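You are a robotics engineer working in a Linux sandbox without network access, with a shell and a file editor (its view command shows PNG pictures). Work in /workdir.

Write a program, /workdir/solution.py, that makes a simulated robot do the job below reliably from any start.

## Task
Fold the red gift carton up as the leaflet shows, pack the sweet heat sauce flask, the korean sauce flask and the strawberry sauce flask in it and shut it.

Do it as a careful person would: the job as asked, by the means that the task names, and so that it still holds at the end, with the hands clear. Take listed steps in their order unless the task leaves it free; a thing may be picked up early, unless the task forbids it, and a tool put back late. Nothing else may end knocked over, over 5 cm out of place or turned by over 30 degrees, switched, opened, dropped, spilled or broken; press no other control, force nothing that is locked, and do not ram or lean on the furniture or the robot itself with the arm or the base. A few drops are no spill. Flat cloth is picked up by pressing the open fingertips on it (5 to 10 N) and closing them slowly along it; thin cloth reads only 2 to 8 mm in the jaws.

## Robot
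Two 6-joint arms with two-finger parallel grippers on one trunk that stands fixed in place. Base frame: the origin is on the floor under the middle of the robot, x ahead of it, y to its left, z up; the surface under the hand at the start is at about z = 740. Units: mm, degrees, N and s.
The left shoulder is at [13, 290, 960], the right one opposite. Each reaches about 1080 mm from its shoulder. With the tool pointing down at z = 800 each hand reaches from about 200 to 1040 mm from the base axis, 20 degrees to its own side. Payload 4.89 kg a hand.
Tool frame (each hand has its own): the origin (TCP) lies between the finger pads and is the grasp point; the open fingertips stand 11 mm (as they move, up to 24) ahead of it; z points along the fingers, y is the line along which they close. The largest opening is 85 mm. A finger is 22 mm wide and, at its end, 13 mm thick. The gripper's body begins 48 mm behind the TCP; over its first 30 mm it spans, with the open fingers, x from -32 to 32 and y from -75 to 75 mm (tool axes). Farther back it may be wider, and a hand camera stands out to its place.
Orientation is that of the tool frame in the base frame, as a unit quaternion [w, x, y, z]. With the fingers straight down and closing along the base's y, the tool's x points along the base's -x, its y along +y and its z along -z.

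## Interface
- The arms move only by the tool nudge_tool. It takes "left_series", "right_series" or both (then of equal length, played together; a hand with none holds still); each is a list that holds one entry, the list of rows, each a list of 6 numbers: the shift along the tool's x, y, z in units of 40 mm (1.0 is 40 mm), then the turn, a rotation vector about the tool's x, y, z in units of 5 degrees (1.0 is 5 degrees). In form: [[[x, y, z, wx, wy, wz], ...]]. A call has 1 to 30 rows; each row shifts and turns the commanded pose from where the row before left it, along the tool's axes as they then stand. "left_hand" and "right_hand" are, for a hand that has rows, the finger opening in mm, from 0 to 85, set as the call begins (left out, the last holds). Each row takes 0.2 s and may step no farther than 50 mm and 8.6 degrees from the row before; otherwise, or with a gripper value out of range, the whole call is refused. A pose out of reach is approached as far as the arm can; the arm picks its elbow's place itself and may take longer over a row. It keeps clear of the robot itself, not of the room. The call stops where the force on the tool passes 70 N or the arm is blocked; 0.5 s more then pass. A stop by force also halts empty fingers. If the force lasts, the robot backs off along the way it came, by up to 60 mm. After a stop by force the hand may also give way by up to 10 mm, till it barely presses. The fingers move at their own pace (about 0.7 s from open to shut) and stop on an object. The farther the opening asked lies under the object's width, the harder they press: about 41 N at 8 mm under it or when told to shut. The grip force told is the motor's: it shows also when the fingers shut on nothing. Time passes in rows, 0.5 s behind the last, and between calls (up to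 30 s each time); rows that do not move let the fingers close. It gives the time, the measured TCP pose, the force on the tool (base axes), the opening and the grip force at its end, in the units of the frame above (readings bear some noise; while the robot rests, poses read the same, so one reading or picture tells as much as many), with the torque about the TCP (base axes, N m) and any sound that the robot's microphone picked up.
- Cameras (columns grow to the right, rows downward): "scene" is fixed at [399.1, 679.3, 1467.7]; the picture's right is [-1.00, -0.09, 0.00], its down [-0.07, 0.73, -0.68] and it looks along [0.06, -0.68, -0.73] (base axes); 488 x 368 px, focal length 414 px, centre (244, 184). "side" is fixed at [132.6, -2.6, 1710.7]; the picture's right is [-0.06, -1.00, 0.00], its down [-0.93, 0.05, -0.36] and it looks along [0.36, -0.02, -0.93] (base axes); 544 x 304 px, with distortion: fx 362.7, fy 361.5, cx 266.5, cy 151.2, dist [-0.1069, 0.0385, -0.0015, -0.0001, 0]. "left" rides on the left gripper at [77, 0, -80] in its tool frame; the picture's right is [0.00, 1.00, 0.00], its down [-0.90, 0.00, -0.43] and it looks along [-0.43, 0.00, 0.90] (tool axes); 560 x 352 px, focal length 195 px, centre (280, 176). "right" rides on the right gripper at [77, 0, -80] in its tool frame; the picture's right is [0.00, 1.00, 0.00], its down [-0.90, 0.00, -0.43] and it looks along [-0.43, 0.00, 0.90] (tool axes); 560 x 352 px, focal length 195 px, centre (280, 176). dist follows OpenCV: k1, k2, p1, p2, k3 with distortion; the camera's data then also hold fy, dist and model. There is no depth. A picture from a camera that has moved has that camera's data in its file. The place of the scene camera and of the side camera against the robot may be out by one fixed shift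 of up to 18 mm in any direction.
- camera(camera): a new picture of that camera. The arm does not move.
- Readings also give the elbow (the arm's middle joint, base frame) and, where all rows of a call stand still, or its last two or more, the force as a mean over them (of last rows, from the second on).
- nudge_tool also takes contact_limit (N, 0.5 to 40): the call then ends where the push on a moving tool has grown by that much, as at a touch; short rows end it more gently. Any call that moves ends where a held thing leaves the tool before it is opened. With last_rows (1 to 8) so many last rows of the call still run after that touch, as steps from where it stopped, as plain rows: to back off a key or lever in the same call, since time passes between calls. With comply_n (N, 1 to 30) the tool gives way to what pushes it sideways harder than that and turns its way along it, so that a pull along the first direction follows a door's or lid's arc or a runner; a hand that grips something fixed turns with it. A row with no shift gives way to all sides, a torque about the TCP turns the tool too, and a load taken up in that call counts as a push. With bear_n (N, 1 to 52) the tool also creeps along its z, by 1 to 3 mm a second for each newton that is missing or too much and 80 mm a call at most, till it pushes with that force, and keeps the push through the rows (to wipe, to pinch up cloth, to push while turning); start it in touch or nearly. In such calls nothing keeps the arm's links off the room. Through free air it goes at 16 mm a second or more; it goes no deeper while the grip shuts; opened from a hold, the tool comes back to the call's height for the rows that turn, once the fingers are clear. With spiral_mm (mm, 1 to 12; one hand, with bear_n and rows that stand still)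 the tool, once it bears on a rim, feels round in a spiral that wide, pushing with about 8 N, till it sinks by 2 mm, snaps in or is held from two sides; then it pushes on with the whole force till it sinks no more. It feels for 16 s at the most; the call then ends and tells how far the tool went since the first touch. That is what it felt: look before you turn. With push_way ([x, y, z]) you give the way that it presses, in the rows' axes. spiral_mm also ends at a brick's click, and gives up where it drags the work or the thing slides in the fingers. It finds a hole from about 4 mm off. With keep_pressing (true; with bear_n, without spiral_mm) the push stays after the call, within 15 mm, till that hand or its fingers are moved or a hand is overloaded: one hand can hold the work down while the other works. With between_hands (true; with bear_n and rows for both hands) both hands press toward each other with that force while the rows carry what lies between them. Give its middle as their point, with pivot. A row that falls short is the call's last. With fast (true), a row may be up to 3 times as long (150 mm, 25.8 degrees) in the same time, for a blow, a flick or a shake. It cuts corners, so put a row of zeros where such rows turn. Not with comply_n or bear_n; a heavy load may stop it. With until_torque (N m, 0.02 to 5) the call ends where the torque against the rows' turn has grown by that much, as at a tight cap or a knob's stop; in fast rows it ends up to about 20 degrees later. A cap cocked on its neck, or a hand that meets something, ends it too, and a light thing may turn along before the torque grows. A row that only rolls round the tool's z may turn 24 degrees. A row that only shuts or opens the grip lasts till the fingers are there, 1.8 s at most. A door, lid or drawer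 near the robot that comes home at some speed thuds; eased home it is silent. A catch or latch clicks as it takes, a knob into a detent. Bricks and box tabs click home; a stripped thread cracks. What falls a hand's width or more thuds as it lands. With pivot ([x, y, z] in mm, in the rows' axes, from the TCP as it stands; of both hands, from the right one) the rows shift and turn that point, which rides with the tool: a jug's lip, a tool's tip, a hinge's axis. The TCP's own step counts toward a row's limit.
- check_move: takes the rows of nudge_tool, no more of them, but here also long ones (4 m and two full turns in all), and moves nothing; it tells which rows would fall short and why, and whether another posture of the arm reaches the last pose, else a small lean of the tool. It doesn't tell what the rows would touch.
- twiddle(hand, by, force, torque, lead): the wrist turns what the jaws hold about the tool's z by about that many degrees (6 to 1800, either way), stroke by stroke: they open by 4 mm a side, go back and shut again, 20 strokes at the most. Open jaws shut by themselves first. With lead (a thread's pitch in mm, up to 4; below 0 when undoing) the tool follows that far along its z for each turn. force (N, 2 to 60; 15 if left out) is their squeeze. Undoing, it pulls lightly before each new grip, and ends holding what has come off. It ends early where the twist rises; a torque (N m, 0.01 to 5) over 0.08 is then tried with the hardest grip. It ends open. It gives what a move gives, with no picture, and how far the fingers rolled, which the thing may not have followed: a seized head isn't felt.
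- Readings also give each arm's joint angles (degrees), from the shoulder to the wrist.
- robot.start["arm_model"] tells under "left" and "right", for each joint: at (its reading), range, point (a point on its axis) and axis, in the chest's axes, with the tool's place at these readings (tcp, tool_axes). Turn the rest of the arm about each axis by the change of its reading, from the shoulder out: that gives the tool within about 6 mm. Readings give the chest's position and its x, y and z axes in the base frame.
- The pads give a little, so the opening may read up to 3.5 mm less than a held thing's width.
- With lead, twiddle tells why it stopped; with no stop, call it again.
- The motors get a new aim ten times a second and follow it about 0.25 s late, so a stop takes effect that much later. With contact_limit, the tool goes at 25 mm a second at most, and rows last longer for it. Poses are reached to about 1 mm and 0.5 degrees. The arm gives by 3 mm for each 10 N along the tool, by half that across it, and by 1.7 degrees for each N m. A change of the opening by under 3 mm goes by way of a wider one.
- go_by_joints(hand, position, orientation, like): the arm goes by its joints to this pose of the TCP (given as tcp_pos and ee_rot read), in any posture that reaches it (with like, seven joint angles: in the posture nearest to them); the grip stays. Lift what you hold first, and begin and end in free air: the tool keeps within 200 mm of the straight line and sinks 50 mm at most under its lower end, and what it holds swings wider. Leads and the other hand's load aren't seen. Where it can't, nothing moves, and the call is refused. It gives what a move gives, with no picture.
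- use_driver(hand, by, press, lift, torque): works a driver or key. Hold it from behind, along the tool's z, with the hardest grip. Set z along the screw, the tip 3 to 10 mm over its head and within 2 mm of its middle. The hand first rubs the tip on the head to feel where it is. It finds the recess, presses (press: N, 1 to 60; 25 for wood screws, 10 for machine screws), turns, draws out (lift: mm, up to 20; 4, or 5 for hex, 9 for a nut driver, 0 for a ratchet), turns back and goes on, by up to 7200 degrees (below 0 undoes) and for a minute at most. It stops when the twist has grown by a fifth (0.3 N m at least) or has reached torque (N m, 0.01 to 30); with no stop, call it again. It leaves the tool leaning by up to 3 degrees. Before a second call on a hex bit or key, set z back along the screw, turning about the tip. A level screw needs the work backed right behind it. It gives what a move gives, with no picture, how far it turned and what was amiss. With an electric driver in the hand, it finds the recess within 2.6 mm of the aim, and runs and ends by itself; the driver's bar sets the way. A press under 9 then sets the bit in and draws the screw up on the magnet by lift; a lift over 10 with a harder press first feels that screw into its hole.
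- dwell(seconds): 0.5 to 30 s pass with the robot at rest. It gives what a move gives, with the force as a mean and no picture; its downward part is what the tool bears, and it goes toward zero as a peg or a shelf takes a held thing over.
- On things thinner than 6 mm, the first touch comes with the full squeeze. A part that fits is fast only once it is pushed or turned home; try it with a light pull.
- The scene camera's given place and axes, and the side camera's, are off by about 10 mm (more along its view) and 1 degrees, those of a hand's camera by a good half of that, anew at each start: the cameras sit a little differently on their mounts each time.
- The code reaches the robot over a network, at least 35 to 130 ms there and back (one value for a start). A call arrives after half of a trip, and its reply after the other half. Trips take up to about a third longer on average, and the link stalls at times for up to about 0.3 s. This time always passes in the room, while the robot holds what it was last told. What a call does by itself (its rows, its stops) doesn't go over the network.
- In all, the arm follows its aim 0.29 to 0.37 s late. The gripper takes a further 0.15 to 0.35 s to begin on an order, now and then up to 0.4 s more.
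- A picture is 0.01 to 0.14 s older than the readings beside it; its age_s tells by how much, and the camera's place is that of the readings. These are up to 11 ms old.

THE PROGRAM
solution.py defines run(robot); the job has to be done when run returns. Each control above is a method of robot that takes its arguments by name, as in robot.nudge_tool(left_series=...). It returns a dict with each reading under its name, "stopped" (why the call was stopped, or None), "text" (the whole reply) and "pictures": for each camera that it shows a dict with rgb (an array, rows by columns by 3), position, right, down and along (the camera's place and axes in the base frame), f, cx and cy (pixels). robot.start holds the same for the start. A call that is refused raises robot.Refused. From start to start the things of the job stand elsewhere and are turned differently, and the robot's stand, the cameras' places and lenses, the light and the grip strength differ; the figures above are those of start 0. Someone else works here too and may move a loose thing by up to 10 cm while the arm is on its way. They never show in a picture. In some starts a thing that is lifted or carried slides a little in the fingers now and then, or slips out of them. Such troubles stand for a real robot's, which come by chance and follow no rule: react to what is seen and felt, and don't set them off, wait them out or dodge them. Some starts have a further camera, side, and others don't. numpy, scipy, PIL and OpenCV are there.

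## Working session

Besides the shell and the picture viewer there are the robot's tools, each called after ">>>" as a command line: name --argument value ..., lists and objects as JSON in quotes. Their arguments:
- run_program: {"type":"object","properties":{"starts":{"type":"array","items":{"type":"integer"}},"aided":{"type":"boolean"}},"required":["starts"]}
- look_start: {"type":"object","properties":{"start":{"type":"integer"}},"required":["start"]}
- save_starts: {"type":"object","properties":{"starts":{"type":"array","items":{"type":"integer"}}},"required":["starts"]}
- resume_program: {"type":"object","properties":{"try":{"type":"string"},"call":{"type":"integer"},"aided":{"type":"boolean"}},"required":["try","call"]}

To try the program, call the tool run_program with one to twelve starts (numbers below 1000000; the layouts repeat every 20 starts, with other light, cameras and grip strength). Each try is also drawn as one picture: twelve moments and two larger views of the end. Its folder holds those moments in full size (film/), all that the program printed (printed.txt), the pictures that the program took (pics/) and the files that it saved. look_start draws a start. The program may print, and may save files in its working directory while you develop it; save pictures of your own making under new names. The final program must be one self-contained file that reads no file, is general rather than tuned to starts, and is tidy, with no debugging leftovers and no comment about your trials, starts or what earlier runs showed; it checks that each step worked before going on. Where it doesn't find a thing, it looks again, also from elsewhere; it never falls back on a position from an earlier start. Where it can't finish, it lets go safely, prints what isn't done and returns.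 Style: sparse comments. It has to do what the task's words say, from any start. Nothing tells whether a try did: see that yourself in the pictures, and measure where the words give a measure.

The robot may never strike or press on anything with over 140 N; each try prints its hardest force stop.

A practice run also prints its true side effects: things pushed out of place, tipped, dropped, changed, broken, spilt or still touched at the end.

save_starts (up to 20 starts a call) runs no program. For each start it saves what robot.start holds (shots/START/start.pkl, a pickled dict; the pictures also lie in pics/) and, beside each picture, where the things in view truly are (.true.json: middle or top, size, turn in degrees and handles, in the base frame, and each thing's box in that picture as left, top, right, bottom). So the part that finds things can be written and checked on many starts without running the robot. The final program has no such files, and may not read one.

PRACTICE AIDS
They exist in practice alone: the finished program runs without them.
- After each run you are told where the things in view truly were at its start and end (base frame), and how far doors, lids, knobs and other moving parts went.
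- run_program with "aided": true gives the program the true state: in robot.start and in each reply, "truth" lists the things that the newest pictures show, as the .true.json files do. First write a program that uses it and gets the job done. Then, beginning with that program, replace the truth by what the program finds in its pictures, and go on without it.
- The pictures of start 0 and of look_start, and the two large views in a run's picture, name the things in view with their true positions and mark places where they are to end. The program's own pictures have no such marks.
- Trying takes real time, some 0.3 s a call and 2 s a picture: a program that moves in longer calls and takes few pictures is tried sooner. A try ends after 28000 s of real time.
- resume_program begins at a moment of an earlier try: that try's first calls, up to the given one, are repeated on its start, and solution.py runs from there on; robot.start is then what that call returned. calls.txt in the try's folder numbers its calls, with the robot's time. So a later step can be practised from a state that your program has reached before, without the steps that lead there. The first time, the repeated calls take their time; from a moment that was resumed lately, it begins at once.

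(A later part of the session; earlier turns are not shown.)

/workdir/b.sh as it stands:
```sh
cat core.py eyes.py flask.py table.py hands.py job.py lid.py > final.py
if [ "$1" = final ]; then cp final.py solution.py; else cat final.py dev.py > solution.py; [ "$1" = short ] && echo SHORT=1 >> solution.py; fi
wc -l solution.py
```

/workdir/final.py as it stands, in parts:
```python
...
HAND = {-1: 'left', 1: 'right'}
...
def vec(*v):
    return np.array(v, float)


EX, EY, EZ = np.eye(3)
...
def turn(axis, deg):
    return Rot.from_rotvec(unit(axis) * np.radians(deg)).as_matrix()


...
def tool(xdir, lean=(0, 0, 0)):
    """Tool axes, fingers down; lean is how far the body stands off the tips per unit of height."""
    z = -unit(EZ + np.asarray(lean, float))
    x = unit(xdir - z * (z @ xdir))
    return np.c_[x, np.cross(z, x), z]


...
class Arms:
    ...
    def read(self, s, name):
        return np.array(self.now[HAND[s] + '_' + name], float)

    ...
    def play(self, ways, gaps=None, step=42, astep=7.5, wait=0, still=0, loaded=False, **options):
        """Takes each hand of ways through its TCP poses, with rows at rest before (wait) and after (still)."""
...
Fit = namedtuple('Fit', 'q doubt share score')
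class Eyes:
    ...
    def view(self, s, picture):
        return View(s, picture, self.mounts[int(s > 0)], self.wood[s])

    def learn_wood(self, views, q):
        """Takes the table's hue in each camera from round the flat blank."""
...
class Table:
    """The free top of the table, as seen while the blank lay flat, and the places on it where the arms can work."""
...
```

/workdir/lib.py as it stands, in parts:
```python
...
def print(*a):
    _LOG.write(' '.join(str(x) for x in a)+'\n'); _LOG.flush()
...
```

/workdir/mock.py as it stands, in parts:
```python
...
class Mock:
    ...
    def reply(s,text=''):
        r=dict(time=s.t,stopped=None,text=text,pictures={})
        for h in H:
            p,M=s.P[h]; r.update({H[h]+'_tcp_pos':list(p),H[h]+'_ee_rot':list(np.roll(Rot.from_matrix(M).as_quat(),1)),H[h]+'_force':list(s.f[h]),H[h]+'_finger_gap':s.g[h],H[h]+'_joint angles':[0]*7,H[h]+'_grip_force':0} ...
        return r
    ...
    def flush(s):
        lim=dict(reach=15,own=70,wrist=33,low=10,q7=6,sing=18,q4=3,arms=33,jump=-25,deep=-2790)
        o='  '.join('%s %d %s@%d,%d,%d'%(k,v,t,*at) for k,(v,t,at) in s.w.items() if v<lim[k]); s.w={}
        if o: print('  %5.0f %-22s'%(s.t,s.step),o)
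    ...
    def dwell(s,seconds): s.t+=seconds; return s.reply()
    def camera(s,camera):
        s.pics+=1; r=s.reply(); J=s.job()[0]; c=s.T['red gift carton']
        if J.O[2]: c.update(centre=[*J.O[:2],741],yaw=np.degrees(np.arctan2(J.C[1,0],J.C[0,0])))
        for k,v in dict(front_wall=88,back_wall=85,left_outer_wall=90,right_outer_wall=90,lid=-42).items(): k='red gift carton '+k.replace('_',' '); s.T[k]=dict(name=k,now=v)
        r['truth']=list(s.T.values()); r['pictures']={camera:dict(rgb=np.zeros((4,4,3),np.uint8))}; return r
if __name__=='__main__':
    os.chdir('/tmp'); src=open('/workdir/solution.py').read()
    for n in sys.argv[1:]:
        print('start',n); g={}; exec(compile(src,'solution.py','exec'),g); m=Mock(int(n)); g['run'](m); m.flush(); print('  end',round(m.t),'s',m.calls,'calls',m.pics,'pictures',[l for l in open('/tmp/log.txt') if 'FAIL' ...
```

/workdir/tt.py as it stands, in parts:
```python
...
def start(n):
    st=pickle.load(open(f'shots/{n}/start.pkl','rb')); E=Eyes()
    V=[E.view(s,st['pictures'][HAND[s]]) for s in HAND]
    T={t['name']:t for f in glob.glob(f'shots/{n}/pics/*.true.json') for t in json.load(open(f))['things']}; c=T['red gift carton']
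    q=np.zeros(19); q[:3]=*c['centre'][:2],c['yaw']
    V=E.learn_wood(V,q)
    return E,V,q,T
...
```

View /workdir/v/a.png

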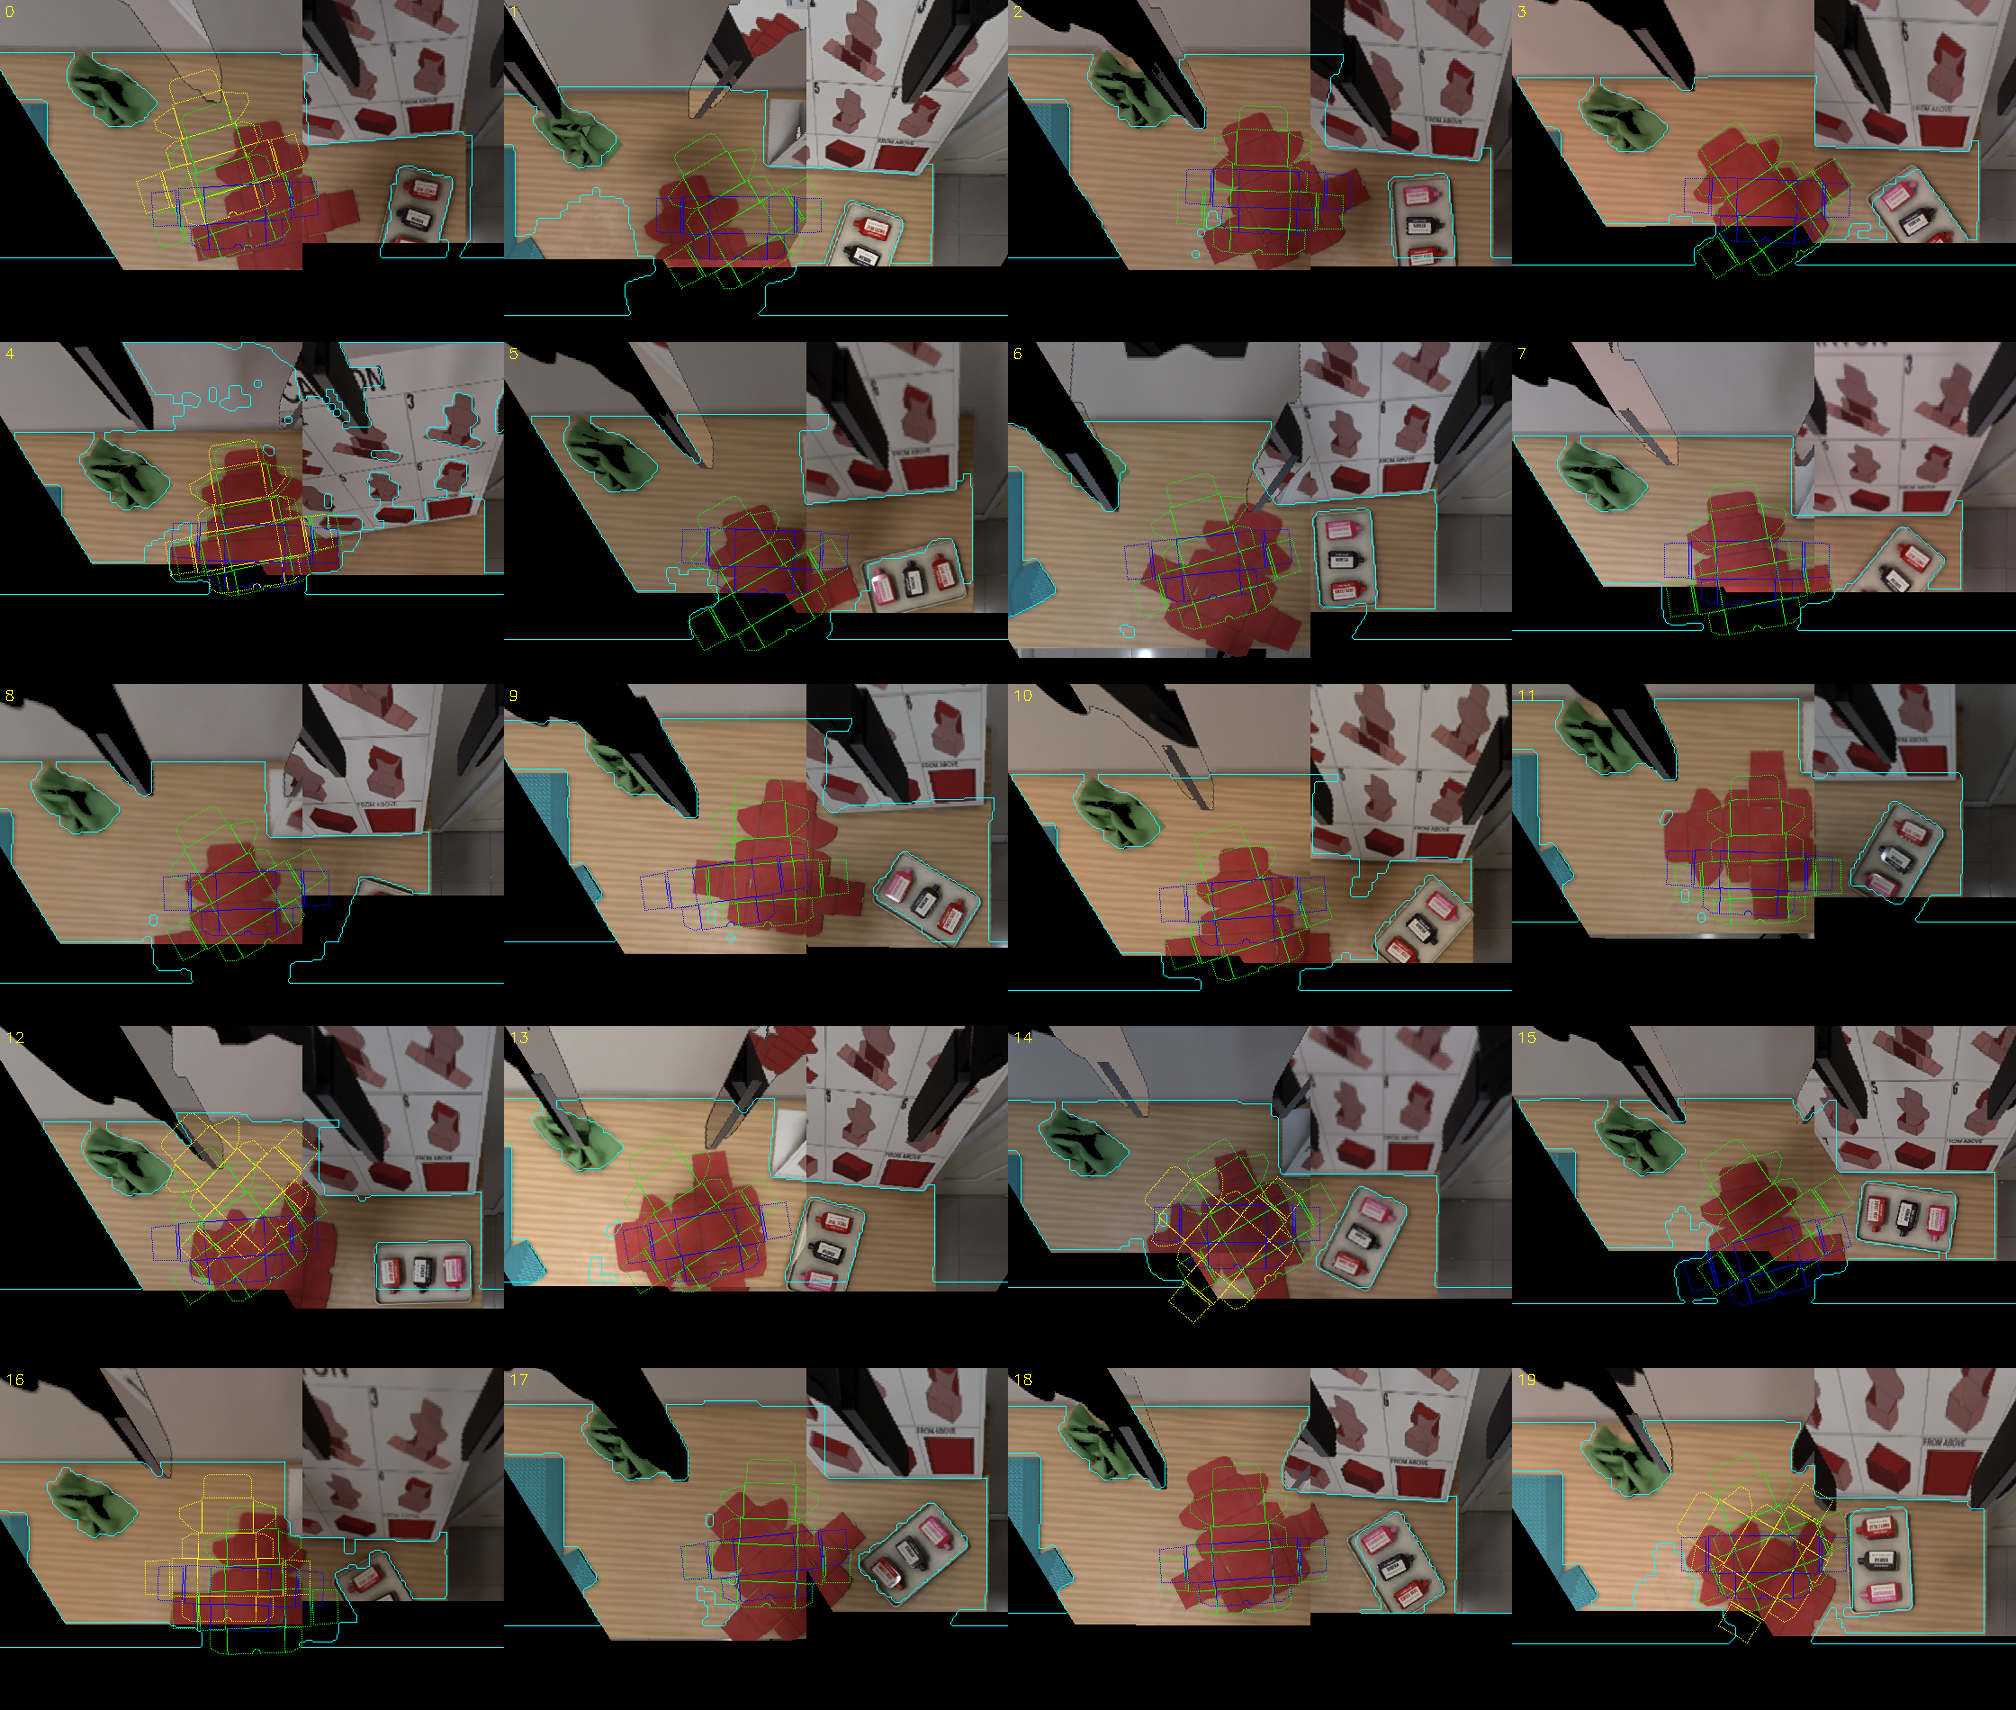

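```bash
cd /workdir && python3 - <<'E'
s=open('mock.py').read()
i=s.index("    def camera(s,camera):")
s=s[:i]+'''    def camera(s,camera):
        s.pics+=1; r=s.reply(); r['pictures']={camera:s.start['pictures'][camera]}; return r
STUB="""
_B=Job
class Job(_B):
    def survey(s):
        m=s.robot; c=m.T['red gift carton']; V=[s.eyes.view(h,m.start['pictures'][HAND[h]]) for h in HAND]
        s.q[:3]=*c['centre'][:2],c['yaw']; s.table=Table(s.eyes.learn_wood(V,s.q),s.eyes.shape,s.q)
        for x, z, roll in ((560, 1020, 0), (400, 1000, 20), (470, 1060, -25), (640, 1080, 25)):
            s.play({h: [(vec(x, 110 - h * 215, z), turn(EZ, h * roll) @ tool(-EX))] for h in HAND})
        s.eyes.fit=lambda v,q,*a,**k:Fit(q,q*0,.99,300)
    def picture(s,h): s.robot.pics+=1
    def press(s,h,f): s.pressing[h]=f
    def keep_hold(s,m): pass
    def on_card(s,h): return True
    def drag(s,g,f): print('   drag',s.q[:3].round(),g.round()); super().drag(g,f)
    def bring(s,f):
        if POSES: s.q[:3]=POSES[not f]
        else: super().bring(f)
def find_flask(view,name,middle,far,top=21):
    t=MOCK.T[name+' sauce flask']; return vec(*t['centre'][:2],761),t['yaw']
"""
if __name__=='__main__':
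    os.chdir('/tmp'); src=open('/workdir/final.py').read()+STUB
    for n in sys.argv[1:]:
        n,_,poses=n.partition(':')
        print('start',n); m=Mock(int(n)); g=dict(MOCK=m,POSES=poses and eval(poses)); exec(compile(src,'solution.py','exec'),g); g['run'](m); m.flush(); print('  end',round(m.t),'s',m.calls,'calls',m.pics,'pictures')
'''
open('mock.py','w').write(s)
E
time python3 mock.py 18
```

```text
start 18
   drag [575. 229. -63.] [544. 250. -86.]
   drag [544. 250. -86.] [568. 250. -86.]
    290 inner_walls.seat.approach arms 20 knuck-knuck@-35,0,105
    314 inner_walls.travel     arms 20 knuck-knuck@-35,0,104
    321 inner_walls.tuck       arms -1 knuck-knuck@62,0,57
    325 inner_walls.latch.bear arms 10 knuck-knuck@79,12,40
    327 inner_walls.bear       arms 11 knuck-knuck@79,15,28
    331 inner_walls.roll.approach arms 22 knuck-knuck@-35,0,53
    344 inner_walls.tuck       arms 30 knuck-knuck@-62,0,57
The carton is folded, packed and shut.
  end 536 s 244 calls 101 pictures
real	0m11.867s
user	0m11.023s
sys	0m1.002s
```

```bash
cd /workdir && ./b.sh short
```

```text
1313 solution.py
```

>>> run_program --starts '[4,12,14,19]' --aided true

```text
start 4: the program ran to its end; ended at 59 s after 42 calls; force stops 0; side effects: none; picture: runs/045_start4/film.png
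truly, at the start (base frame, mm): red gift carton middle [505.0, 191.0, 741.0], turned -86.0 degrees; sweet heat sauce flask middle [334.0, -119.0, 752.0], turned -178.0 degrees; red gift carton inside top [509.0, 192.0, 743.0], turned -86.0 degrees; korean sauce flask middle [332.0, -201.0, 752.0], turned 175.0 degrees; strawberry sauce flask middle [331.0, -283.0, 752.0], turned -179.0 degrees; red gift carton left lid wing middle [669.0, 301.0, 741.0], turned to 0.0 degrees (shut 90.0, open 0.0); red gift carton left back ear middle [583.0, 300.0, 741.0], turned to 0.0 degrees (shut 90.0, open 0.0); red gift carton lid middle [677.0, 204.0, 741.0], turned to -0.0 degrees (shut 90.0, open 0.0); gift carton leaflet middle [692.0, -199.0, 873.0], turned -81.0 degrees; red gift carton back wall middle [592.0, 198.0, 741.0], turned to -0.0 degrees (shut 90.0, open 0.0); red gift carton tuck flap middle [758.0, 209.0, 741.0], turned to -0.0 degrees (shut 90.0, open 0.0); red gift carton left outer wall middle [497.0, 310.0, 741.0], turned to 0.0 degrees (shut 90.0, open 0.0); red gift carton left wall top middle [494.0, 349.0, 741.0], turned to -0.0 degrees (shut 90.0, open 0.0); red gift carton right lid wing middle [683.0, 106.0, 741.0], turned to 0.0 degrees (shut 90.0, open 0.0); red gift carton left inner wall middle [491.0, 387.0, 741.0], turned to -0.0 degrees (shut 90.0, open 0.0); red gift carton right back ear middle [598.0, 95.0, 741.0], turned to 0.0 degrees (shut 90.0, open 0.0)
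truly, at the end (base frame, mm): red gift carton middle [431.0, 189.0, 742.0], turned -73.0 degrees; sweet heat sauce flask middle [334.0, -119.0, 752.0], turned -178.0 degrees; red gift carton inside top [434.0, 191.0, 743.0], turned -73.0 degrees; korean sauce flask middle [332.0, -201.0, 752.0], turned 175.0 degrees; strawberry sauce flask middle [331.0, -283.0, 752.0], turned -179.0 degrees; red gift carton left back ear middle [483.0, 313.0, 742.0], turned to -0.0 degrees (shut 90.0, open 0.0); red gift carton left wall top middle [385.0, 340.0, 742.0], turned to 0.8 degrees (shut 90.0, open 0.0); red gift carton left outer wall middle [396.0, 303.0, 742.0], turned to 0.0 degrees (shut 90.0, open 0.0); red gift carton left inner wall middle [374.0, 377.0, 742.0], turned to -0.0 degrees (shut 90.0, open 0.0); red gift carton left lid wing middle [566.0, 333.0, 742.0], turned to 0.1 degrees (shut 90.0, open 0.0); red gift carton left front ear middle [319.0, 263.0, 742.0], turned to 0.1 degrees (shut 90.0, open 0.0); red gift carton back wall middle [514.0, 215.0, 742.0], turned to 0.0 degrees (shut 90.0, open 0.0); red gift carton lid middle [596.0, 240.0, 742.0], turned to -0.0 degrees (shut 90.0, open 0.0); red gift carton front wall middle [348.0, 164.0, 742.0], turned to 0.0 degrees (shut 90.0, open 0.0); cream flask tray middle [335.0, -201.0, 747.0], turned 179.0 degrees; red gift carton right inner wall middle [488.0, 2.0, 742.0], turned to 0.0 degrees (shut 90.0, open 0.0)
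truly, parts that move: red gift carton left lid wing turns from 90 (shut) to 0 (open) degrees: 0 at the start, 0 to 0.1 on the way, 0.1 at the end; red gift carton left back ear turns from 90 (shut) to 0 (open) degrees: 0 at the start, -0.1 to 0 on the way, -0 at the end; red gift carton lid turns from 90 (shut) to 0 (open) degrees: -0 at the start, -0 to -0 on the way, -0 at the end; red gift carton back wall turns from 90 (shut) to 0 (open) degrees: -0 at the start, -0 to -0 on the way, 0 at the end; red gift carton tuck flap turns from 90 (shut) to 0 (open) degrees: -0 at the start, -0 to -0 on the way, -0 at the end; red gift carton left outer wall turns from 90 (shut) to 0 (open) degrees: 0 at the start, 0 to 0 on the way, 0 at the end; red gift carton left wall top turns from 90 (shut) to 0 (open) degrees: -0 at the start, -0 to 1.2 on the way, 0.8 at the end; red gift carton right lid wing turns from 90 (shut) to 0 (open) degrees: 0 at the start, 0 to 0 on the way, 0 at the end
Stopped: short. Not done: raise the back wall, raise the front wall, fold the ears in, raise the outer walls, lock the inner walls, pack the sweet heat flask, pack the korean flask, pack the strawberry flask, fold the wings, fold the tuck flap, shut the lid.

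start 12: the program ran to its end; ended at 66 s after 42 calls; force stops 0; side effects: none; picture: runs/045_start12/film.png
truly, at the start (base frame, mm): red gift carton middle [439.0, 84.0, 741.0], turned -8.0 degrees; sweet heat sauce flask middle [411.0, -204.0, 752.0], turned -175.0 degrees; red gift carton inside top [440.0, 88.0, 743.0], turned -8.0 degrees; korean sauce flask middle [413.0, -286.0, 752.0], turned 178.0 degrees; strawberry sauce flask middle [416.0, -368.0, 752.0], turned -176.0 degrees; red gift carton right back ear middle [553.0, 154.0, 741.0], turned to 0.0 degrees (shut 90.0, open 0.0); red gift carton right outer wall middle [557.0, 67.0, 741.0], turned to 0.0 degrees (shut 90.0, open 0.0); red gift carton right wall top middle [595.0, 62.0, 741.0], turned to -0.0 degrees (shut 90.0, open 0.0); red gift carton right inner wall middle [633.0, 56.0, 741.0], turned to -0.0 degrees (shut 90.0, open 0.0); red gift carton back wall middle [451.0, 170.0, 741.0], turned to -0.0 degrees (shut 90.0, open 0.0); red gift carton right lid wing middle [560.0, 240.0, 741.0], turned to 0.0 degrees (shut 90.0, open 0.0); red gift carton right front ear middle [529.0, -15.0, 741.0], turned to -0.0 degrees (shut 90.0, open 0.0); red gift carton lid middle [463.0, 254.0, 741.0], turned to -0.0 degrees (shut 90.0, open 0.0); red gift carton front wall middle [427.0, -2.0, 741.0], turned to -0.0 degrees (shut 90.0, open 0.0); red gift carton left back ear middle [349.0, 183.0, 741.0], turned to 0.0 degrees (shut 90.0, open 0.0); cream flask tray middle [416.0, -286.0, 747.0], turned -178.0 degrees
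truly, at the end (base frame, mm): red gift carton middle [432.0, 168.0, 742.0], turned -60.0 degrees; sweet heat sauce flask middle [411.0, -204.0, 752.0], turned -175.0 degrees; red gift carton inside top [436.0, 170.0, 743.0], turned -60.0 degrees; korean sauce flask middle [413.0, -286.0, 752.0], turned 178.0 degrees; strawberry sauce flask middle [416.0, -368.0, 752.0], turned -176.0 degrees; red gift carton left back ear middle [456.0, 300.0, 742.0], turned to 0.2 degrees (shut 90.0, open 0.0); red gift carton left wall top middle [355.0, 306.0, 742.0], turned to -0.0 degrees (shut 90.0, open 0.0); red gift carton left outer wall middle [374.0, 272.0, 742.0], turned to 0.0 degrees (shut 90.0, open 0.0); red gift carton left inner wall middle [336.0, 339.0, 742.0], turned to 0.0 degrees (shut 90.0, open 0.0); red gift carton left lid wing middle [533.0, 338.0, 742.0], turned to 0.4 degrees (shut 90.0, open 0.0); red gift carton back wall middle [508.0, 211.0, 742.0], turned to 0.0 degrees (shut 90.0, open 0.0); red gift carton left front ear middle [307.0, 215.0, 742.0], turned to 0.3 degrees (shut 90.0, open 0.0); red gift carton lid middle [583.0, 253.0, 742.0], turned to -0.0 degrees (shut 90.0, open 0.0); red gift carton front wall middle [357.0, 126.0, 742.0], turned to 0.1 degrees (shut 90.0, open 0.0); red gift carton tuck flap middle [654.0, 293.0, 742.0], turned to 0.2 degrees (shut 90.0, open 0.0); cream flask tray middle [416.0, -286.0, 747.0], turned -178.0 degrees
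truly, parts that move: red gift carton right back ear turns from 90 (shut) to 0 (open) degrees: 0 at the start, 0 to 0.4 on the way, 0.4 at the end; red gift carton right outer wall turns from 90 (shut) to 0 (open) degrees: 0 at the start, -0.1 to 0 on the way, -0 at the end; red gift carton right wall top turns from 90 (shut) to 0 (open) degrees: -0 at the start, -0 to 0.9 on the way, 0.9 at the end; red gift carton right inner wall turns from 90 (shut) to 0 (open) degrees: -0 at the start, -0 to -0 on the way, -0 at the end; red gift carton back wall turns from 90 (shut) to 0 (open) degrees: -0 at the start, -0.1 to -0 on the way, 0 at the end; red gift carton right lid wing turns from 90 (shut) to 0 (open) degrees: 0 at the start, 0 to 0.3 on the way, 0.3 at the end; red gift carton right front ear turns from 90 (shut) to 0 (open) degrees: -0 at the start, -0.1 to 0.2 on the way, 0.2 at the end; red gift carton lid turns from 90 (shut) to 0 (open) degrees: -0 at the start, -0 to -0 on the way, -0 at the end
Stopped: short. Not done: raise the back wall, raise the front wall, fold the ears in, raise the outer walls, lock the inner walls, pack the sweet heat flask, pack the korean flask, pack the strawberry flask, fold the wings, fold the tuck flap, shut the lid.

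start 14: the program ran to its end; ended at 81 s after 52 calls; force stops 0; side effects: none; picture: runs/045_start14/film.png
truly, at the start (base frame, mm): red gift carton middle [530.0, 227.0, 741.0], turned 15.0 degrees; sweet heat sauce flask middle [432.0, -52.0, 752.0], turned -113.0 degrees; red gift carton inside top [529.0, 231.0, 743.0], turned 15.0 degrees; korean sauce flask middle [505.0, -88.0, 752.0], turned -120.0 degrees; strawberry sauce flask middle [579.0, -124.0, 752.0], turned -114.0 degrees; red gift carton right back ear middle [607.0, 336.0, 741.0], turned to 0.0 degrees (shut 90.0, open 0.0); red gift carton right wall top middle [683.0, 268.0, 741.0], turned to -0.0 degrees (shut 90.0, open 0.0); red gift carton right inner wall middle [719.0, 278.0, 741.0], turned to -0.0 degrees (shut 90.0, open 0.0); red gift carton right outer wall middle [645.0, 258.0, 741.0], turned to 0.0 degrees (shut 90.0, open 0.0); red gift carton right lid wing middle [580.0, 418.0, 741.0], turned to 0.0 degrees (shut 90.0, open 0.0); cream flask tray middle [507.0, -85.0, 747.0], turned -116.0 degrees; red gift carton back wall middle [508.0, 311.0, 741.0], turned to -0.0 degrees (shut 90.0, open 0.0); gift carton leaflet middle [785.0, -70.0, 873.0], turned -90.0 degrees; red gift carton right front ear middle [651.0, 171.0, 741.0], turned to -0.0 degrees (shut 90.0, open 0.0); red gift carton lid middle [485.0, 393.0, 741.0], turned to -0.0 degrees (shut 90.0, open 0.0); red gift carton tuck flap middle [464.0, 472.0, 741.0], turned to -0.0 degrees (shut 90.0, open 0.0)
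truly, at the end (base frame, mm): red gift carton middle [465.0, 290.0, 742.0], turned -73.0 degrees; sweet heat sauce flask middle [432.0, -52.0, 752.0], turned -113.0 degrees; red gift carton inside top [469.0, 291.0, 743.0], turned -73.0 degrees; korean sauce flask middle [505.0, -88.0, 752.0], turned -120.0 degrees; strawberry sauce flask middle [579.0, -124.0, 752.0], turned -114.0 degrees; red gift carton left back ear middle [516.0, 413.0, 742.0], turned to -0.0 degrees (shut 90.0, open 0.0); red gift carton left wall top middle [418.0, 440.0, 742.0], turned to 0.0 degrees (shut 90.0, open 0.0); red gift carton left outer wall middle [430.0, 403.0, 742.0], turned to 0.0 degrees (shut 90.0, open 0.0); red gift carton left inner wall middle [407.0, 476.0, 742.0], turned to 0.0 degrees (shut 90.0, open 0.0); red gift carton left lid wing middle [600.0, 435.0, 742.0], turned to 0.3 degrees (shut 90.0, open 0.0); red gift carton left front ear middle [353.0, 362.0, 742.0], turned to 0.4 degrees (shut 90.0, open 0.0); red gift carton back wall middle [548.0, 316.0, 742.0], turned to -0.0 degrees (shut 90.0, open 0.0); red gift carton lid middle [630.0, 341.0, 742.0], turned to 0.0 degrees (shut 90.0, open 0.0); cream flask tray middle [507.0, -85.0, 747.0], turned -116.0 degrees; red gift carton front wall middle [382.0, 264.0, 742.0], turned to 0.1 degrees (shut 90.0, open 0.0); red gift carton tuck flap middle [708.0, 366.0, 742.0], turned to 0.2 degrees (shut 90.0, open 0.0)
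truly, parts that move: red gift carton right back ear turns from 90 (shut) to 0 (open) degrees: 0 at the start, 0 to 0.3 on the way, 0.3 at the end; red gift carton right wall top turns from 90 (shut) to 0 (open) degrees: -0 at the start, -0 to 1 on the way, 1 at the end; red gift carton right inner wall turns from 90 (shut) to 0 (open) degrees: -0 at the start, -0 to 0.1 on the way, 0.1 at the end; red gift carton right outer wall turns from 90 (shut) to 0 (open) degrees: 0 at the start, -0.1 to 0.1 on the way, -0 at the end; red gift carton right lid wing turns from 90 (shut) to 0 (open) degrees: 0 at the start, 0 to 0.3 on the way, 0.3 at the end; red gift carton back wall turns from 90 (shut) to 0 (open) degrees: -0 at the start, -0 to 0.1 on the way, -0 at the end; red gift carton right front ear turns from 90 (shut) to 0 (open) degrees: -0 at the start, -0.1 to 0.1 on the way, 0.1 at the end; red gift carton lid turns from 90 (shut) to 0 (open) degrees: -0 at the start, -0 to -0 on the way, 0 at the end
Stopped: short. Not done: raise the back wall, raise the front wall, fold the ears in, raise the outer walls, lock the inner walls, pack the sweet heat flask, pack the korean flask, pack the strawberry flask, fold the wings, fold the tuck flap, shut the lid.

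start 19: the program ran to its end; ended at 55 s after 33 calls; force stops 0; side effects: none; picture: runs/045_start19/film.png
truly, at the start (base frame, mm): red gift carton middle [464.0, 153.0, 741.0], turned -31.0 degrees; sweet heat sauce flask middle [646.0, -111.0, 752.0], turned 97.0 degrees; red gift carton inside top [466.0, 157.0, 743.0], turned -31.0 degrees; korean sauce flask middle [565.0, -116.0, 752.0], turned 90.0 degrees; strawberry sauce flask middle [483.0, -122.0, 752.0], turned 96.0 degrees; cream flask tray middle [565.0, -119.0, 747.0], turned 94.0 degrees; red gift carton tuck flap middle [593.0, 372.0, 741.0], turned to -0.0 degrees (shut 90.0, open 0.0); red gift carton lid middle [551.0, 302.0, 741.0], turned to -0.0 degrees (shut 90.0, open 0.0); red gift carton right lid wing middle [635.0, 251.0, 741.0], turned to 0.0 degrees (shut 90.0, open 0.0); red gift carton back wall middle [508.0, 228.0, 741.0], turned to -0.0 degrees (shut 90.0, open 0.0); red gift carton right back ear middle [596.0, 175.0, 741.0], turned to 0.0 degrees (shut 90.0, open 0.0); red gift carton left lid wing middle [467.0, 351.0, 741.0], turned to 0.0 degrees (shut 90.0, open 0.0); red gift carton right front ear middle [508.0, 28.0, 741.0], turned to -0.0 degrees (shut 90.0, open 0.0); gift carton leaflet middle [824.0, -151.0, 873.0], turned -92.0 degrees; red gift carton left back ear middle [419.0, 279.0, 741.0], turned to 0.0 degrees (shut 90.0, open 0.0); red gift carton right inner wall middle [632.0, 54.0, 741.0], turned to -0.0 degrees (shut 90.0, open 0.0)
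truly, at the end (base frame, mm): red gift carton middle [500.0, 236.0, 742.0], turned -74.0 degrees; sweet heat sauce flask middle [646.0, -111.0, 752.0], turned 97.0 degrees; red gift carton inside top [503.0, 237.0, 743.0], turned -74.0 degrees; korean sauce flask middle [565.0, -116.0, 752.0], turned 90.0 degrees; strawberry sauce flask middle [483.0, -122.0, 752.0], turned 96.0 degrees; red gift carton left back ear middle [554.0, 358.0, 742.0], turned to -0.0 degrees (shut 90.0, open 0.0); red gift carton left wall top middle [457.0, 388.0, 742.0], turned to 0.0 degrees (shut 90.0, open 0.0); red gift carton left outer wall middle [467.0, 351.0, 742.0], turned to 0.0 degrees (shut 90.0, open 0.0); red gift carton left inner wall middle [446.0, 425.0, 742.0], turned to -0.0 degrees (shut 90.0, open 0.0); red gift carton left lid wing middle [638.0, 377.0, 742.0], turned to 0.2 degrees (shut 90.0, open 0.0); red gift carton back wall middle [583.0, 260.0, 742.0], turned to -0.0 degrees (shut 90.0, open 0.0); red gift carton left front ear middle [389.0, 312.0, 742.0], turned to 0.1 degrees (shut 90.0, open 0.0); red gift carton lid middle [665.0, 283.0, 742.0], turned to 0.0 degrees (shut 90.0, open 0.0); cream flask tray middle [565.0, -119.0, 747.0], turned 94.0 degrees; red gift carton front wall middle [416.0, 213.0, 742.0], turned to 0.0 degrees (shut 90.0, open 0.0); red gift carton tuck flap middle [744.0, 305.0, 742.0], turned to -0.0 degrees (shut 90.0, open 0.0)
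truly, parts that move: red gift carton tuck flap turns from 90 (shut) to 0 (open) degrees: -0 at the start, -0 to -0 on the way, -0 at the end; red gift carton lid turns from 90 (shut) to 0 (open) degrees: -0 at the start, -0 to 0.1 on the way, 0 at the end; red gift carton right lid wing turns from 90 (shut) to 0 (open) degrees: 0 at the start, 0 to 0.2 on the way, 0.2 at the end; red gift carton back wall turns from 90 (shut) to 0 (open) degrees: -0 at the start, -0 to -0 on the way, -0 at the end; red gift carton right back ear turns from 90 (shut) to 0 (open) degrees: 0 at the start, 0 to 0.2 on the way, 0.2 at the end; red gift carton left lid wing turns from 90 (shut) to 0 (open) degrees: 0 at the start, 0 to 0.2 on the way, 0.2 at the end; red gift carton right front ear turns from 90 (shut) to 0 (open) degrees: -0 at the start, -0.1 to 0.1 on the way, 0.1 at the end; red gift carton left back ear turns from 90 (shut) to 0 (open) degrees: 0 at the start, -0.1 to 0 on the way, -0 at the end
Stopped: short. Not done: raise the back wall, raise the front wall, fold the ears in, raise the outer walls, lock the inner walls, pack the sweet heat flask, pack the korean flask, pack the strawberry flask, fold the wings, fold the tuck flap, shut the lid.
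```

```bash
cd /workdir && for d in runs/045_*; do echo == $d; cut -c1-200 $d/log.txt | grep -v "^  survey\|^  seek\|^  calibrate"; done
```

```text
== runs/045_start12
SURVEY [439.7  85.   -8.1] front 210.0 back 850.0 A [432. 178. -68.] -22.0 B [504. 250. -86.] -11.0 [-0.5  6.4 -3.9 -0.  -0.6  0.3 -1.3  4.   1.9  0.  -0.6 -0.8]
DRAG [439.7  85.   -8.1] -> [420.  170.  -38.1]
  drag:732 travel l [ 51.4 170.7  29.7] F [0.1 0.  0.6] g 0.0
  drag:732 travel r [ 98.6 -84.8  31.8] F [-0.4 -0.1  0.3] g 0.1
LOOK drag:733 p4 t13 0.91 [439.8  85.   -8. ] moved 1 err [0.6 1.] 0.0 |
  drag:736 play l [ 48.8 169.7   5.2] F [ 0.6 -0.3 -0.5] g 0.0
  drag:736 play r [100.7 -85.9   4.4] F [-0.1  0.1 -0.2] g 0.1
  drag:737 play l [ 49.  168.8   2.3] F [-2.8 -0.  12.6] g 0.0
  drag:737 play r [100.9 -85.7   2.5] F [-2.5 -2.5 13.4] g 0.1
  drag:741 play l [ 97.4 203.4   2.4] F [-5.2 -3.2 14.2] g 0.0
  drag:741 play r [  7.2 -38.4   2.6] F [ 5.8 -2.2 15.4] g 0.1
  drag:742 play l [ 98.3 204.2  87.2] F [ 0.  -0.1 -0.2] g 0.0
  drag:742 play r [  4.9 -38.6  85.9] F [-0.1 -0.1 -0.2] g 0.1
LOOK drag:744 p6 t23 0.95 [426.4 151.3 -31.1] moved 34 err [-0.3  1.3] -0.1 |
DRAG [426.4 151.3 -31.1] -> [432. 178. -68.]
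  drag:732 travel l [-51.2 170.5  30.2] F [ 0.1 -1.1 -0.4] g 0.0
  drag:732 travel r [138.    0.4  30.2] F [ 0.7 -0.9  0.4] g 0.1
LOOK drag:733 p8 t26 0.91 [426.5 151.1 -31.2] moved 0 err [-0.2  1.2] -0.2 |
  drag:736 play l [-49.7 168.6   4.7] F [-0.3 -0.5  0.2] g 0.0
  drag:736 play r [138.    0.4   5.7] F [ 0.7  0.1 -0.2] g 0.1
  drag:737 play l [-49.6 169.1   2.4] F [-2.2 -0.9 13.4] g 0.0
  drag:737 play r [137.7  -0.2   2.5] F [-0.9 -3.7 13.5] g 0.1
  drag:741 play l [ 57.7 190.7   2.3] F [-7.4 -1.2 15.5] g 0.0
  drag:741 play r [ 99.1 -57.6   2.7] F [ 6.   3.9 12.1] g 0.1
  drag:742 play l [ 58.9 190.7  87. ] F [-0.1 -0.1  0.6] g 0.0
  drag:742 play r [ 96.  -60.7  84.7] F [ 0.3 -0.2  0.2] g 0.1
LOOK drag:744 p10 t35 0.97 [432.8 169.4 -60.4] moved 31 err [-0.8  1.4] -0.4 |
LOOK calibrate:706 p12 t37 0.98 [432.5 169.2 -60.5] moved 0 err [-0.8  1. ] -0.5 |
LOOK calibrate:706 p14 t41 0.96 [434.  168.3 -60.7] moved 2 err [0.7 1.9] -0.7 |
LOOK calibrate:706 p16 t43 0.98 [434.1 167.8 -60.5] moved 1 err [1.2 1.8] -0.5 |
CALIB [433.4 168.3 -60.2] [-3.6  6.5 -4.1  0.1 -0.3 -0.  -2.7  4.8  2.1  0.1 -0.4 -1.1]
CRAMP -20.7
FLASK sweet heat seek:1045 (array([ 412., -204.]), 186) ([411.0, -204.0, 752.0], -175.0, 0)
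FLASK korean seek:1045 (array([ 415., -285.]), 177) ([413.0, -286.0, 752.0], 178.0, 0)
FLASK strawberry seek:1045 (array([ 417.5, -367.5]), 183) ([416.0, -368.0, 752.0], -176.0, 0)
FAILED short
  let_go:1218 play l [-149.3   62.3  265.5] F [ 0.6 -0.3  0.2] g 84.9
  let_go:1218 play r [ 243.6 -177.   325.6] F [-0.1 -0.4  0.2] g 85.5
== runs/045_start14
SURVEY [529.7 226.7  15. ] front 260.0 back 895.0 A [456. 298. -80.] -23.0 B [528. 274. -84.] -22.0 [  4.6   5.1  -2.5  -0.2  -0.3  -0.4  -2.5   3.5 -13.5   0.2   0.6  -0.5]
DRAG [529.7 226.7  15. ] -> [480.  290.  -32.5]
  drag:732 travel l [ 50.5 169.6  29.8] F [ 0.1  0.2 -0.5] g 0.0
  drag:732 travel r [ 98.  -86.1  28.9] F [-0.4  0.   0.4] g 0.1
LOOK drag:733 p4 t11 0.95 [530.8 227.1  15.1] moved 1 err [ 0.8 -0.1] 0.1 |
  drag:736 play l [ 50.8 169.7   5.1] F [-0.  -0.8  0.3] g 0.0
  drag:736 play r [ 99.3 -84.4   4.1] F [-0.4 -0.6 -0.5] g 0.1
  drag:737 play l [ 50.6 169.5   2.6] F [-2.3  0.3 13. ] g 0.0
  drag:737 play r [ 99.4 -84.6   2.4] F [-3.5 -1.7 12.7] g 0.1
  drag:741 play l [127.8 149.9   2.7] F [-2.9  6.6 14.3] g 0.0
  drag:741 play r [-30.8 -52.3   2.5] F [ 5.9 -3.8 15.5] g 0.1
  drag:742 play l [128.6 147.8  85.8] F [-0.9 -0.1  0.3] g 0.0
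  drag:742 play r [-35.4 -50.2  85.2] F [-0.2 -0.3  0.7] g 0.1
LOOK drag:744 p6 t22 0.95 [502.4 263.6 -18. ] moved 67 err [-0.5 -0.6] -0.0 |
DRAG [502.4 263.6 -18. ] -> [456. 298. -80.]
  drag:732 travel l [-52.6 170.7  31.3] F [-0.5 -0.4 -0.7] g 0.0
  drag:732 travel r [100.9 -85.8  27.4] F [0.6 0.1 0.1] g 0.1
LOOK drag:733 p8 t25 0.92 [501.8 263.8 -17.8] moved 1 err [-1.  -0.6] 0.2 |
  drag:736 play l [-50.7 169.3   5. ] F [0.7 1.3 0. ] g 0.0
  drag:736 play r [100.  -85.3   5.9] F [ 0.2 -0.   0.2] g 0.1
  drag:737 play l [-50.6 169.5   2.4] F [-2.3 -1.1 13.2] g 0.0
  drag:737 play r [ 99.9 -85.6   2.4] F [-1.3 -3.1 12.4] g 0.1
  drag:741 play l [ 65.9 153.7   2.4] F [-3.8  4.  13.5] g 0.0
  drag:741 play r [ -63.2 -111.9    2.5] F [ 6.5 -1.4 15. ] g 0.1
  drag:742 play l [ 64.7 152.3  86.5] F [ 1.  -0.9 -0.4] g 0.0
  drag:742 play r [ -66.9 -113.5   85.6] F [-0.2  0.3 -0.5] g 0.1
LOOK drag:744 p10 t38 0.98 [490.  267.3 -50.4] moved 95 err [-0.2  0.2] 0.6 |
DRAG [490.  267.3 -50.4] -> [456. 298. -80.]
  drag:732 travel l [-98.5  83.8  29.1] F [-0.4  0.8  0.7] g 0.0
  drag:732 travel r [139.4  -2.6  29.7] F [-0.3  0.3 -1.5] g 0.1
LOOK drag:733 p12 t42 0.93 [490.3 266.9 -50.6] moved 1 err [0.2 0.2] 0.4 |
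  drag:736 play l [-100.8   86.9    4.9] F [ 0.4  0.6 -0.7] g 0.0
  drag:736 play r [137.9   0.8   3.6] F [-0.4  0.3 -0.1] g 0.1
  drag:737 play l [-101.1   86.6    2.4] F [-1.3 -2.  12.5] g 0.0
  drag:737 play r [138.    0.7   2.5] F [ 0.4 -4.  13.1] g 0.1
  drag:741 play l [-91.2 118.7   2.4] F [-4.  -3.7 14.1] g 0.0
  drag:741 play r [ 68.3 -76.3   2.5] F [ 5.9  4.3 14.9] g 0.1
  drag:742 play l [-91.7 118.9  87.3] F [ 0.1  0.  -0.4] g 0.0
  drag:742 play r [ 66.5 -79.7  84.2] F [-0.1 -0.1  0.3] g 0.1
LOOK drag:744 p14 t51 0.97 [464.8 289.4 -72.7] moved 32 err [ 0.6 -0.4] 0.3 |
LOOK calibrate:706 p16 t53 0.99 [464.6 289.6 -72.7] moved 0 err [ 0.3 -0.5] 0.3 |
LOOK calibrate:706 p18 t57 0.97 [464.8 288.9 -72.8] moved 1 err [ 1.  -0.5] 0.2 |
LOOK calibrate:706 p20 t59 0.96 [465.3 288.5 -72.7] moved 1 err [ 1.5 -0.2] 0.3 |
CALIB [465.3 289.1 -72.6] [  4.5   6.3  -2.5  -0.   -0.3  -0.5  -4.4   5.1 -13.2   0.3   0.7  -0.6]
CRAMP -23.6
FLASK sweet heat seek:1045 (array([433., -54.]), 247) ([432.0, -52.0, 752.0], -113.0, 0)
FLASK korean seek:1045 (array([506.2, -90.3]), 240) ([505.0, -88.0, 752.0], -120.0, 0)
FLASK strawberry seek:1045 (array([ 579.8, -126.8]), 244) ([579.0, -124.0, 752.0], -114.0, 0)
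FAILED short
  let_go:1218 play l [-150.6   59.4  264.6] F [ 0.2 -0.4 -0.8] g 84.7
  let_go:1218 play r [ 392.5 -149.8  325.6] F [-0.3 -1.   0.3] g 85.4
== runs/045_start19
SURVEY [464.  151.7 -30.6] front 305.0 back 950.0 A [504. 250. -86.] -24.0 B [512. 250. -86.] -22.0 [ 6.2  1.3 -3.8  0.5  0.  -0.2  0.   3.  18.2  0.1  0.6  0. ]
DRAG [464.  151.7 -30.6] -> [504. 250. -86.]
  drag:732 travel l [-101.5   84.8   31.5] F [0.2 0.5 0.7] g 0.3
  drag:732 travel r [ 96.5 -83.5  29.2] F [ 0.2 -0.2 -0.1] g 0.0
LOOK drag:733 p4 t11 0.93 [463.9 152.3 -30.6] moved 1 err [ 0.3 -0.6] 0.4 |
  drag:736 play l [-100.5   84.8    4.8] F [-0.1  0.8 -0.3] g 0.3
  drag:736 play r [100.7 -86.3   5.9] F [ 0.4 -0.7 -0.8] g 0.0
  drag:737 play l [-100.4   85.1    2.4] F [-2.8 -0.6 13.4] g 0.3
  drag:737 play r [101.  -86.3   2.5] F [-1.  -3.3 12.6] g 0.0
  drag:741 play l [ -0.5 236.2   2.3] F [-6.5 -4.7 16.4] g 0.3
  drag:741 play r [-30.7 -24.3   2.4] F [ 4.2 -2.4 13.5] g 0.0
  drag:742 play l [ -2.1 238.7  87.2] F [ 0.1  0.1 -0.2] g 0.3
  drag:742 play r [-32.1 -23.2  88. ] F [ 0.3  0.4 -0.3] g 0.0
LOOK drag:744 p6 t25 0.98 [499.7 235.  -74.3] moved 43 err [ 0.9 -0.6] -0.3 |
LOOK calibrate:706 p8 t26 0.98 [499.9 234.9 -74.3] moved 0 err [ 1.  -0.4] -0.3 |
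LOOK calibrate:706 p10 t30 0.96 [499.6 234.1 -74.1] moved 1 err [ 1.8 -1. ] -0.1 |
LOOK calibrate:706 p12 t33 0.92 [499.6 235.5 -74.1] moved 2 err [ 0.3 -0.5] -0.1 |
CALIB [500.5 235.3 -74.3] [ 8.9  2.1 -3.6  0.6 -0.1 -0.1 -1.3  4.2 19.3  0.1  0.7  0.1]
CRAMP -39.2
FLASK sweet heat seek:1045 (array([ 647. , -113.1]), 100) ([646.0, -111.0, 752.0], 97.0, 0)
FLASK korean seek:1045 (array([ 564. , -118.5]), 92) ([565.0, -116.0, 752.0], 90.0, 0)
FLASK strawberry seek:1045 (array([ 483.1, -123.7]), 96) ([483.0, -122.0, 752.0], 96.0, 0)
FAILED short
  let_go:1218 play l [-148.6   57.5  265.2] F [ 0.6 -0.4 -0.5] g 85.4
  let_go:1218 play r [ 347.8 -113.2  325.2] F [-0.3 -0.1 -0.5] g 85.1
== runs/045_start4
SURVEY [505.4 191.6 -85.9] front 210.0 back 845.0 A [424. 186. -70.] -21.0 B [504. 250. -90.] -6.0 [-4.8 -5.3 11.8 -0.2  0.7  0.4  4.5  5.  -2.3 -0.7 -0.5 -0.1]
DRAG [505.4 191.6 -85.9] -> [424. 186. -70.]
  drag:732 travel l [-102.8   80.3   32.4] F [-0.  -0.4  0.3] g 0.0
  drag:732 travel r [138.9   2.6  27.9] F [ 0.5 -1.1  0.8] g 0.0
LOOK drag:733 p4 t11 0.88 [505.3 191.8 -86.1] moved 1 err [-0.8  0.3] -0.1 |
  drag:736 play l [-99.9  86.5   4.2] F [ 0.7 -0.2  0.1] g 0.0
  drag:736 play r [137.6  -2.2   5.6] F [0.3 0.4 0.1] g 0.0
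  drag:737 play l [-100.2   86.3    2.4] F [-0.7 -2.9 13.7] g 0.0
  drag:737 play r [137.6  -2.3   2.3] F [ 2.1 -2.6 13.1] g 0.0
  drag:741 play l [-120.8  -35.6    2.4] F [-0.   6.7 16.6] g 0.0
  drag:741 play r [131.5 -47.3   2.5] F [ 0.3  5.  11.1] g 0.0
  drag:742 play l [-122.1  -38.9   86. ] F [ 0.6  0.2 -0.3] g 0.0
  drag:742 play r [132.  -51.2  86.8] F [-0.5 -0.7 -0.2] g 0.0
LOOK drag:744 p6 t22 0.95 [436.3 192.  -75.7] moved 27 err [0.1 0.3] 0.3 |
DRAG [436.3 192.  -75.7] -> [424. 186. -70.]
  drag:732 travel l [-98.9  83.5  34.3] F [-0.2  0.6 -0.3] g 0.0
  drag:732 travel r [137.9  -1.   30.7] F [0.  0.2 1.2] g 0.0
LOOK drag:733 p8 t24 0.95 [436.4 191.9 -75.9] moved 1 err [0.2 0.4] 0.1 |
  drag:736 play l [-100.7   84.6    3.8] F [-0.1 -0.2 -0.4] g 0.0
  drag:736 play r [137.2   0.1   5.1] F [-0.8 -0.4  0.4] g 0.0
  drag:737 play l [-101.    85.2    2.2] F [-0.8 -2.8 13.5] g 0.0
  drag:737 play r [137.5   0.2   2.3] F [ 1.6 -2.7 12.7] g 0.0
  drag:741 play l [-107.2   62.1    2.4] F [ 0.1  5.2 12.8] g 0.0
  drag:741 play r [138.1   0.9   2.3] F [-3.9 -0.2 13. ] g 0.0
  drag:742 play l [-107.7   62.3   85.7] F [ 0.4 -0.2  0.9] g 0.0
  drag:742 play r [140.6   1.1  86. ] F [ 0.4 -0.1  0.5] g 0.0
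LOOK drag:744 p10 t30 0.96 [430.9 189.6 -73.1] moved 15 err [-0.6 ] -0.1 |
LOOK calibrate:706 p12 t32 0.99 [430.8 189.8 -73.1] moved 0 err [-0.8 ] -0.1 |
LOOK calibrate:706 p14 t35 0.98 [430.4 190.1 -73.1] moved 0 err [-1.2 -0.2] -0.1 |
LOOK calibrate:706 p16 t38 0.98 [430.3 190.2 -73.2] moved 0 err [-1.3 -0.3] -0.2 |
CALIB [430.4 189.8 -73.2] [-3.9 -4.7 11.7 -0.2  0.6  0.5  4.2  5.2 -3.1 -0.6 -0.5 -0. ]
CRAMP -6.8
FLASK sweet heat seek:1045 (array([ 333.5, -118.5]), 182) ([334.0, -119.0, 752.0], -178.0, 0)
FLASK korean seek:1045 (array([ 331.7, -200.4]), 174) ([332.0, -201.0, 752.0], 175.0, 0)
FLASK strawberry seek:1045 (array([ 329. , -282.5]), 180) ([331.0, -283.0, 752.0], -179.0, 0)
FAILED short
  let_go:1218 play l [-150.2   59.   267.4] F [-0.6 -0.2  0.7] g 85.2
  let_go:1218 play r [ 296.8 -120.4  325.7] F [-0.5  0.1  0.1] g 85.2
```

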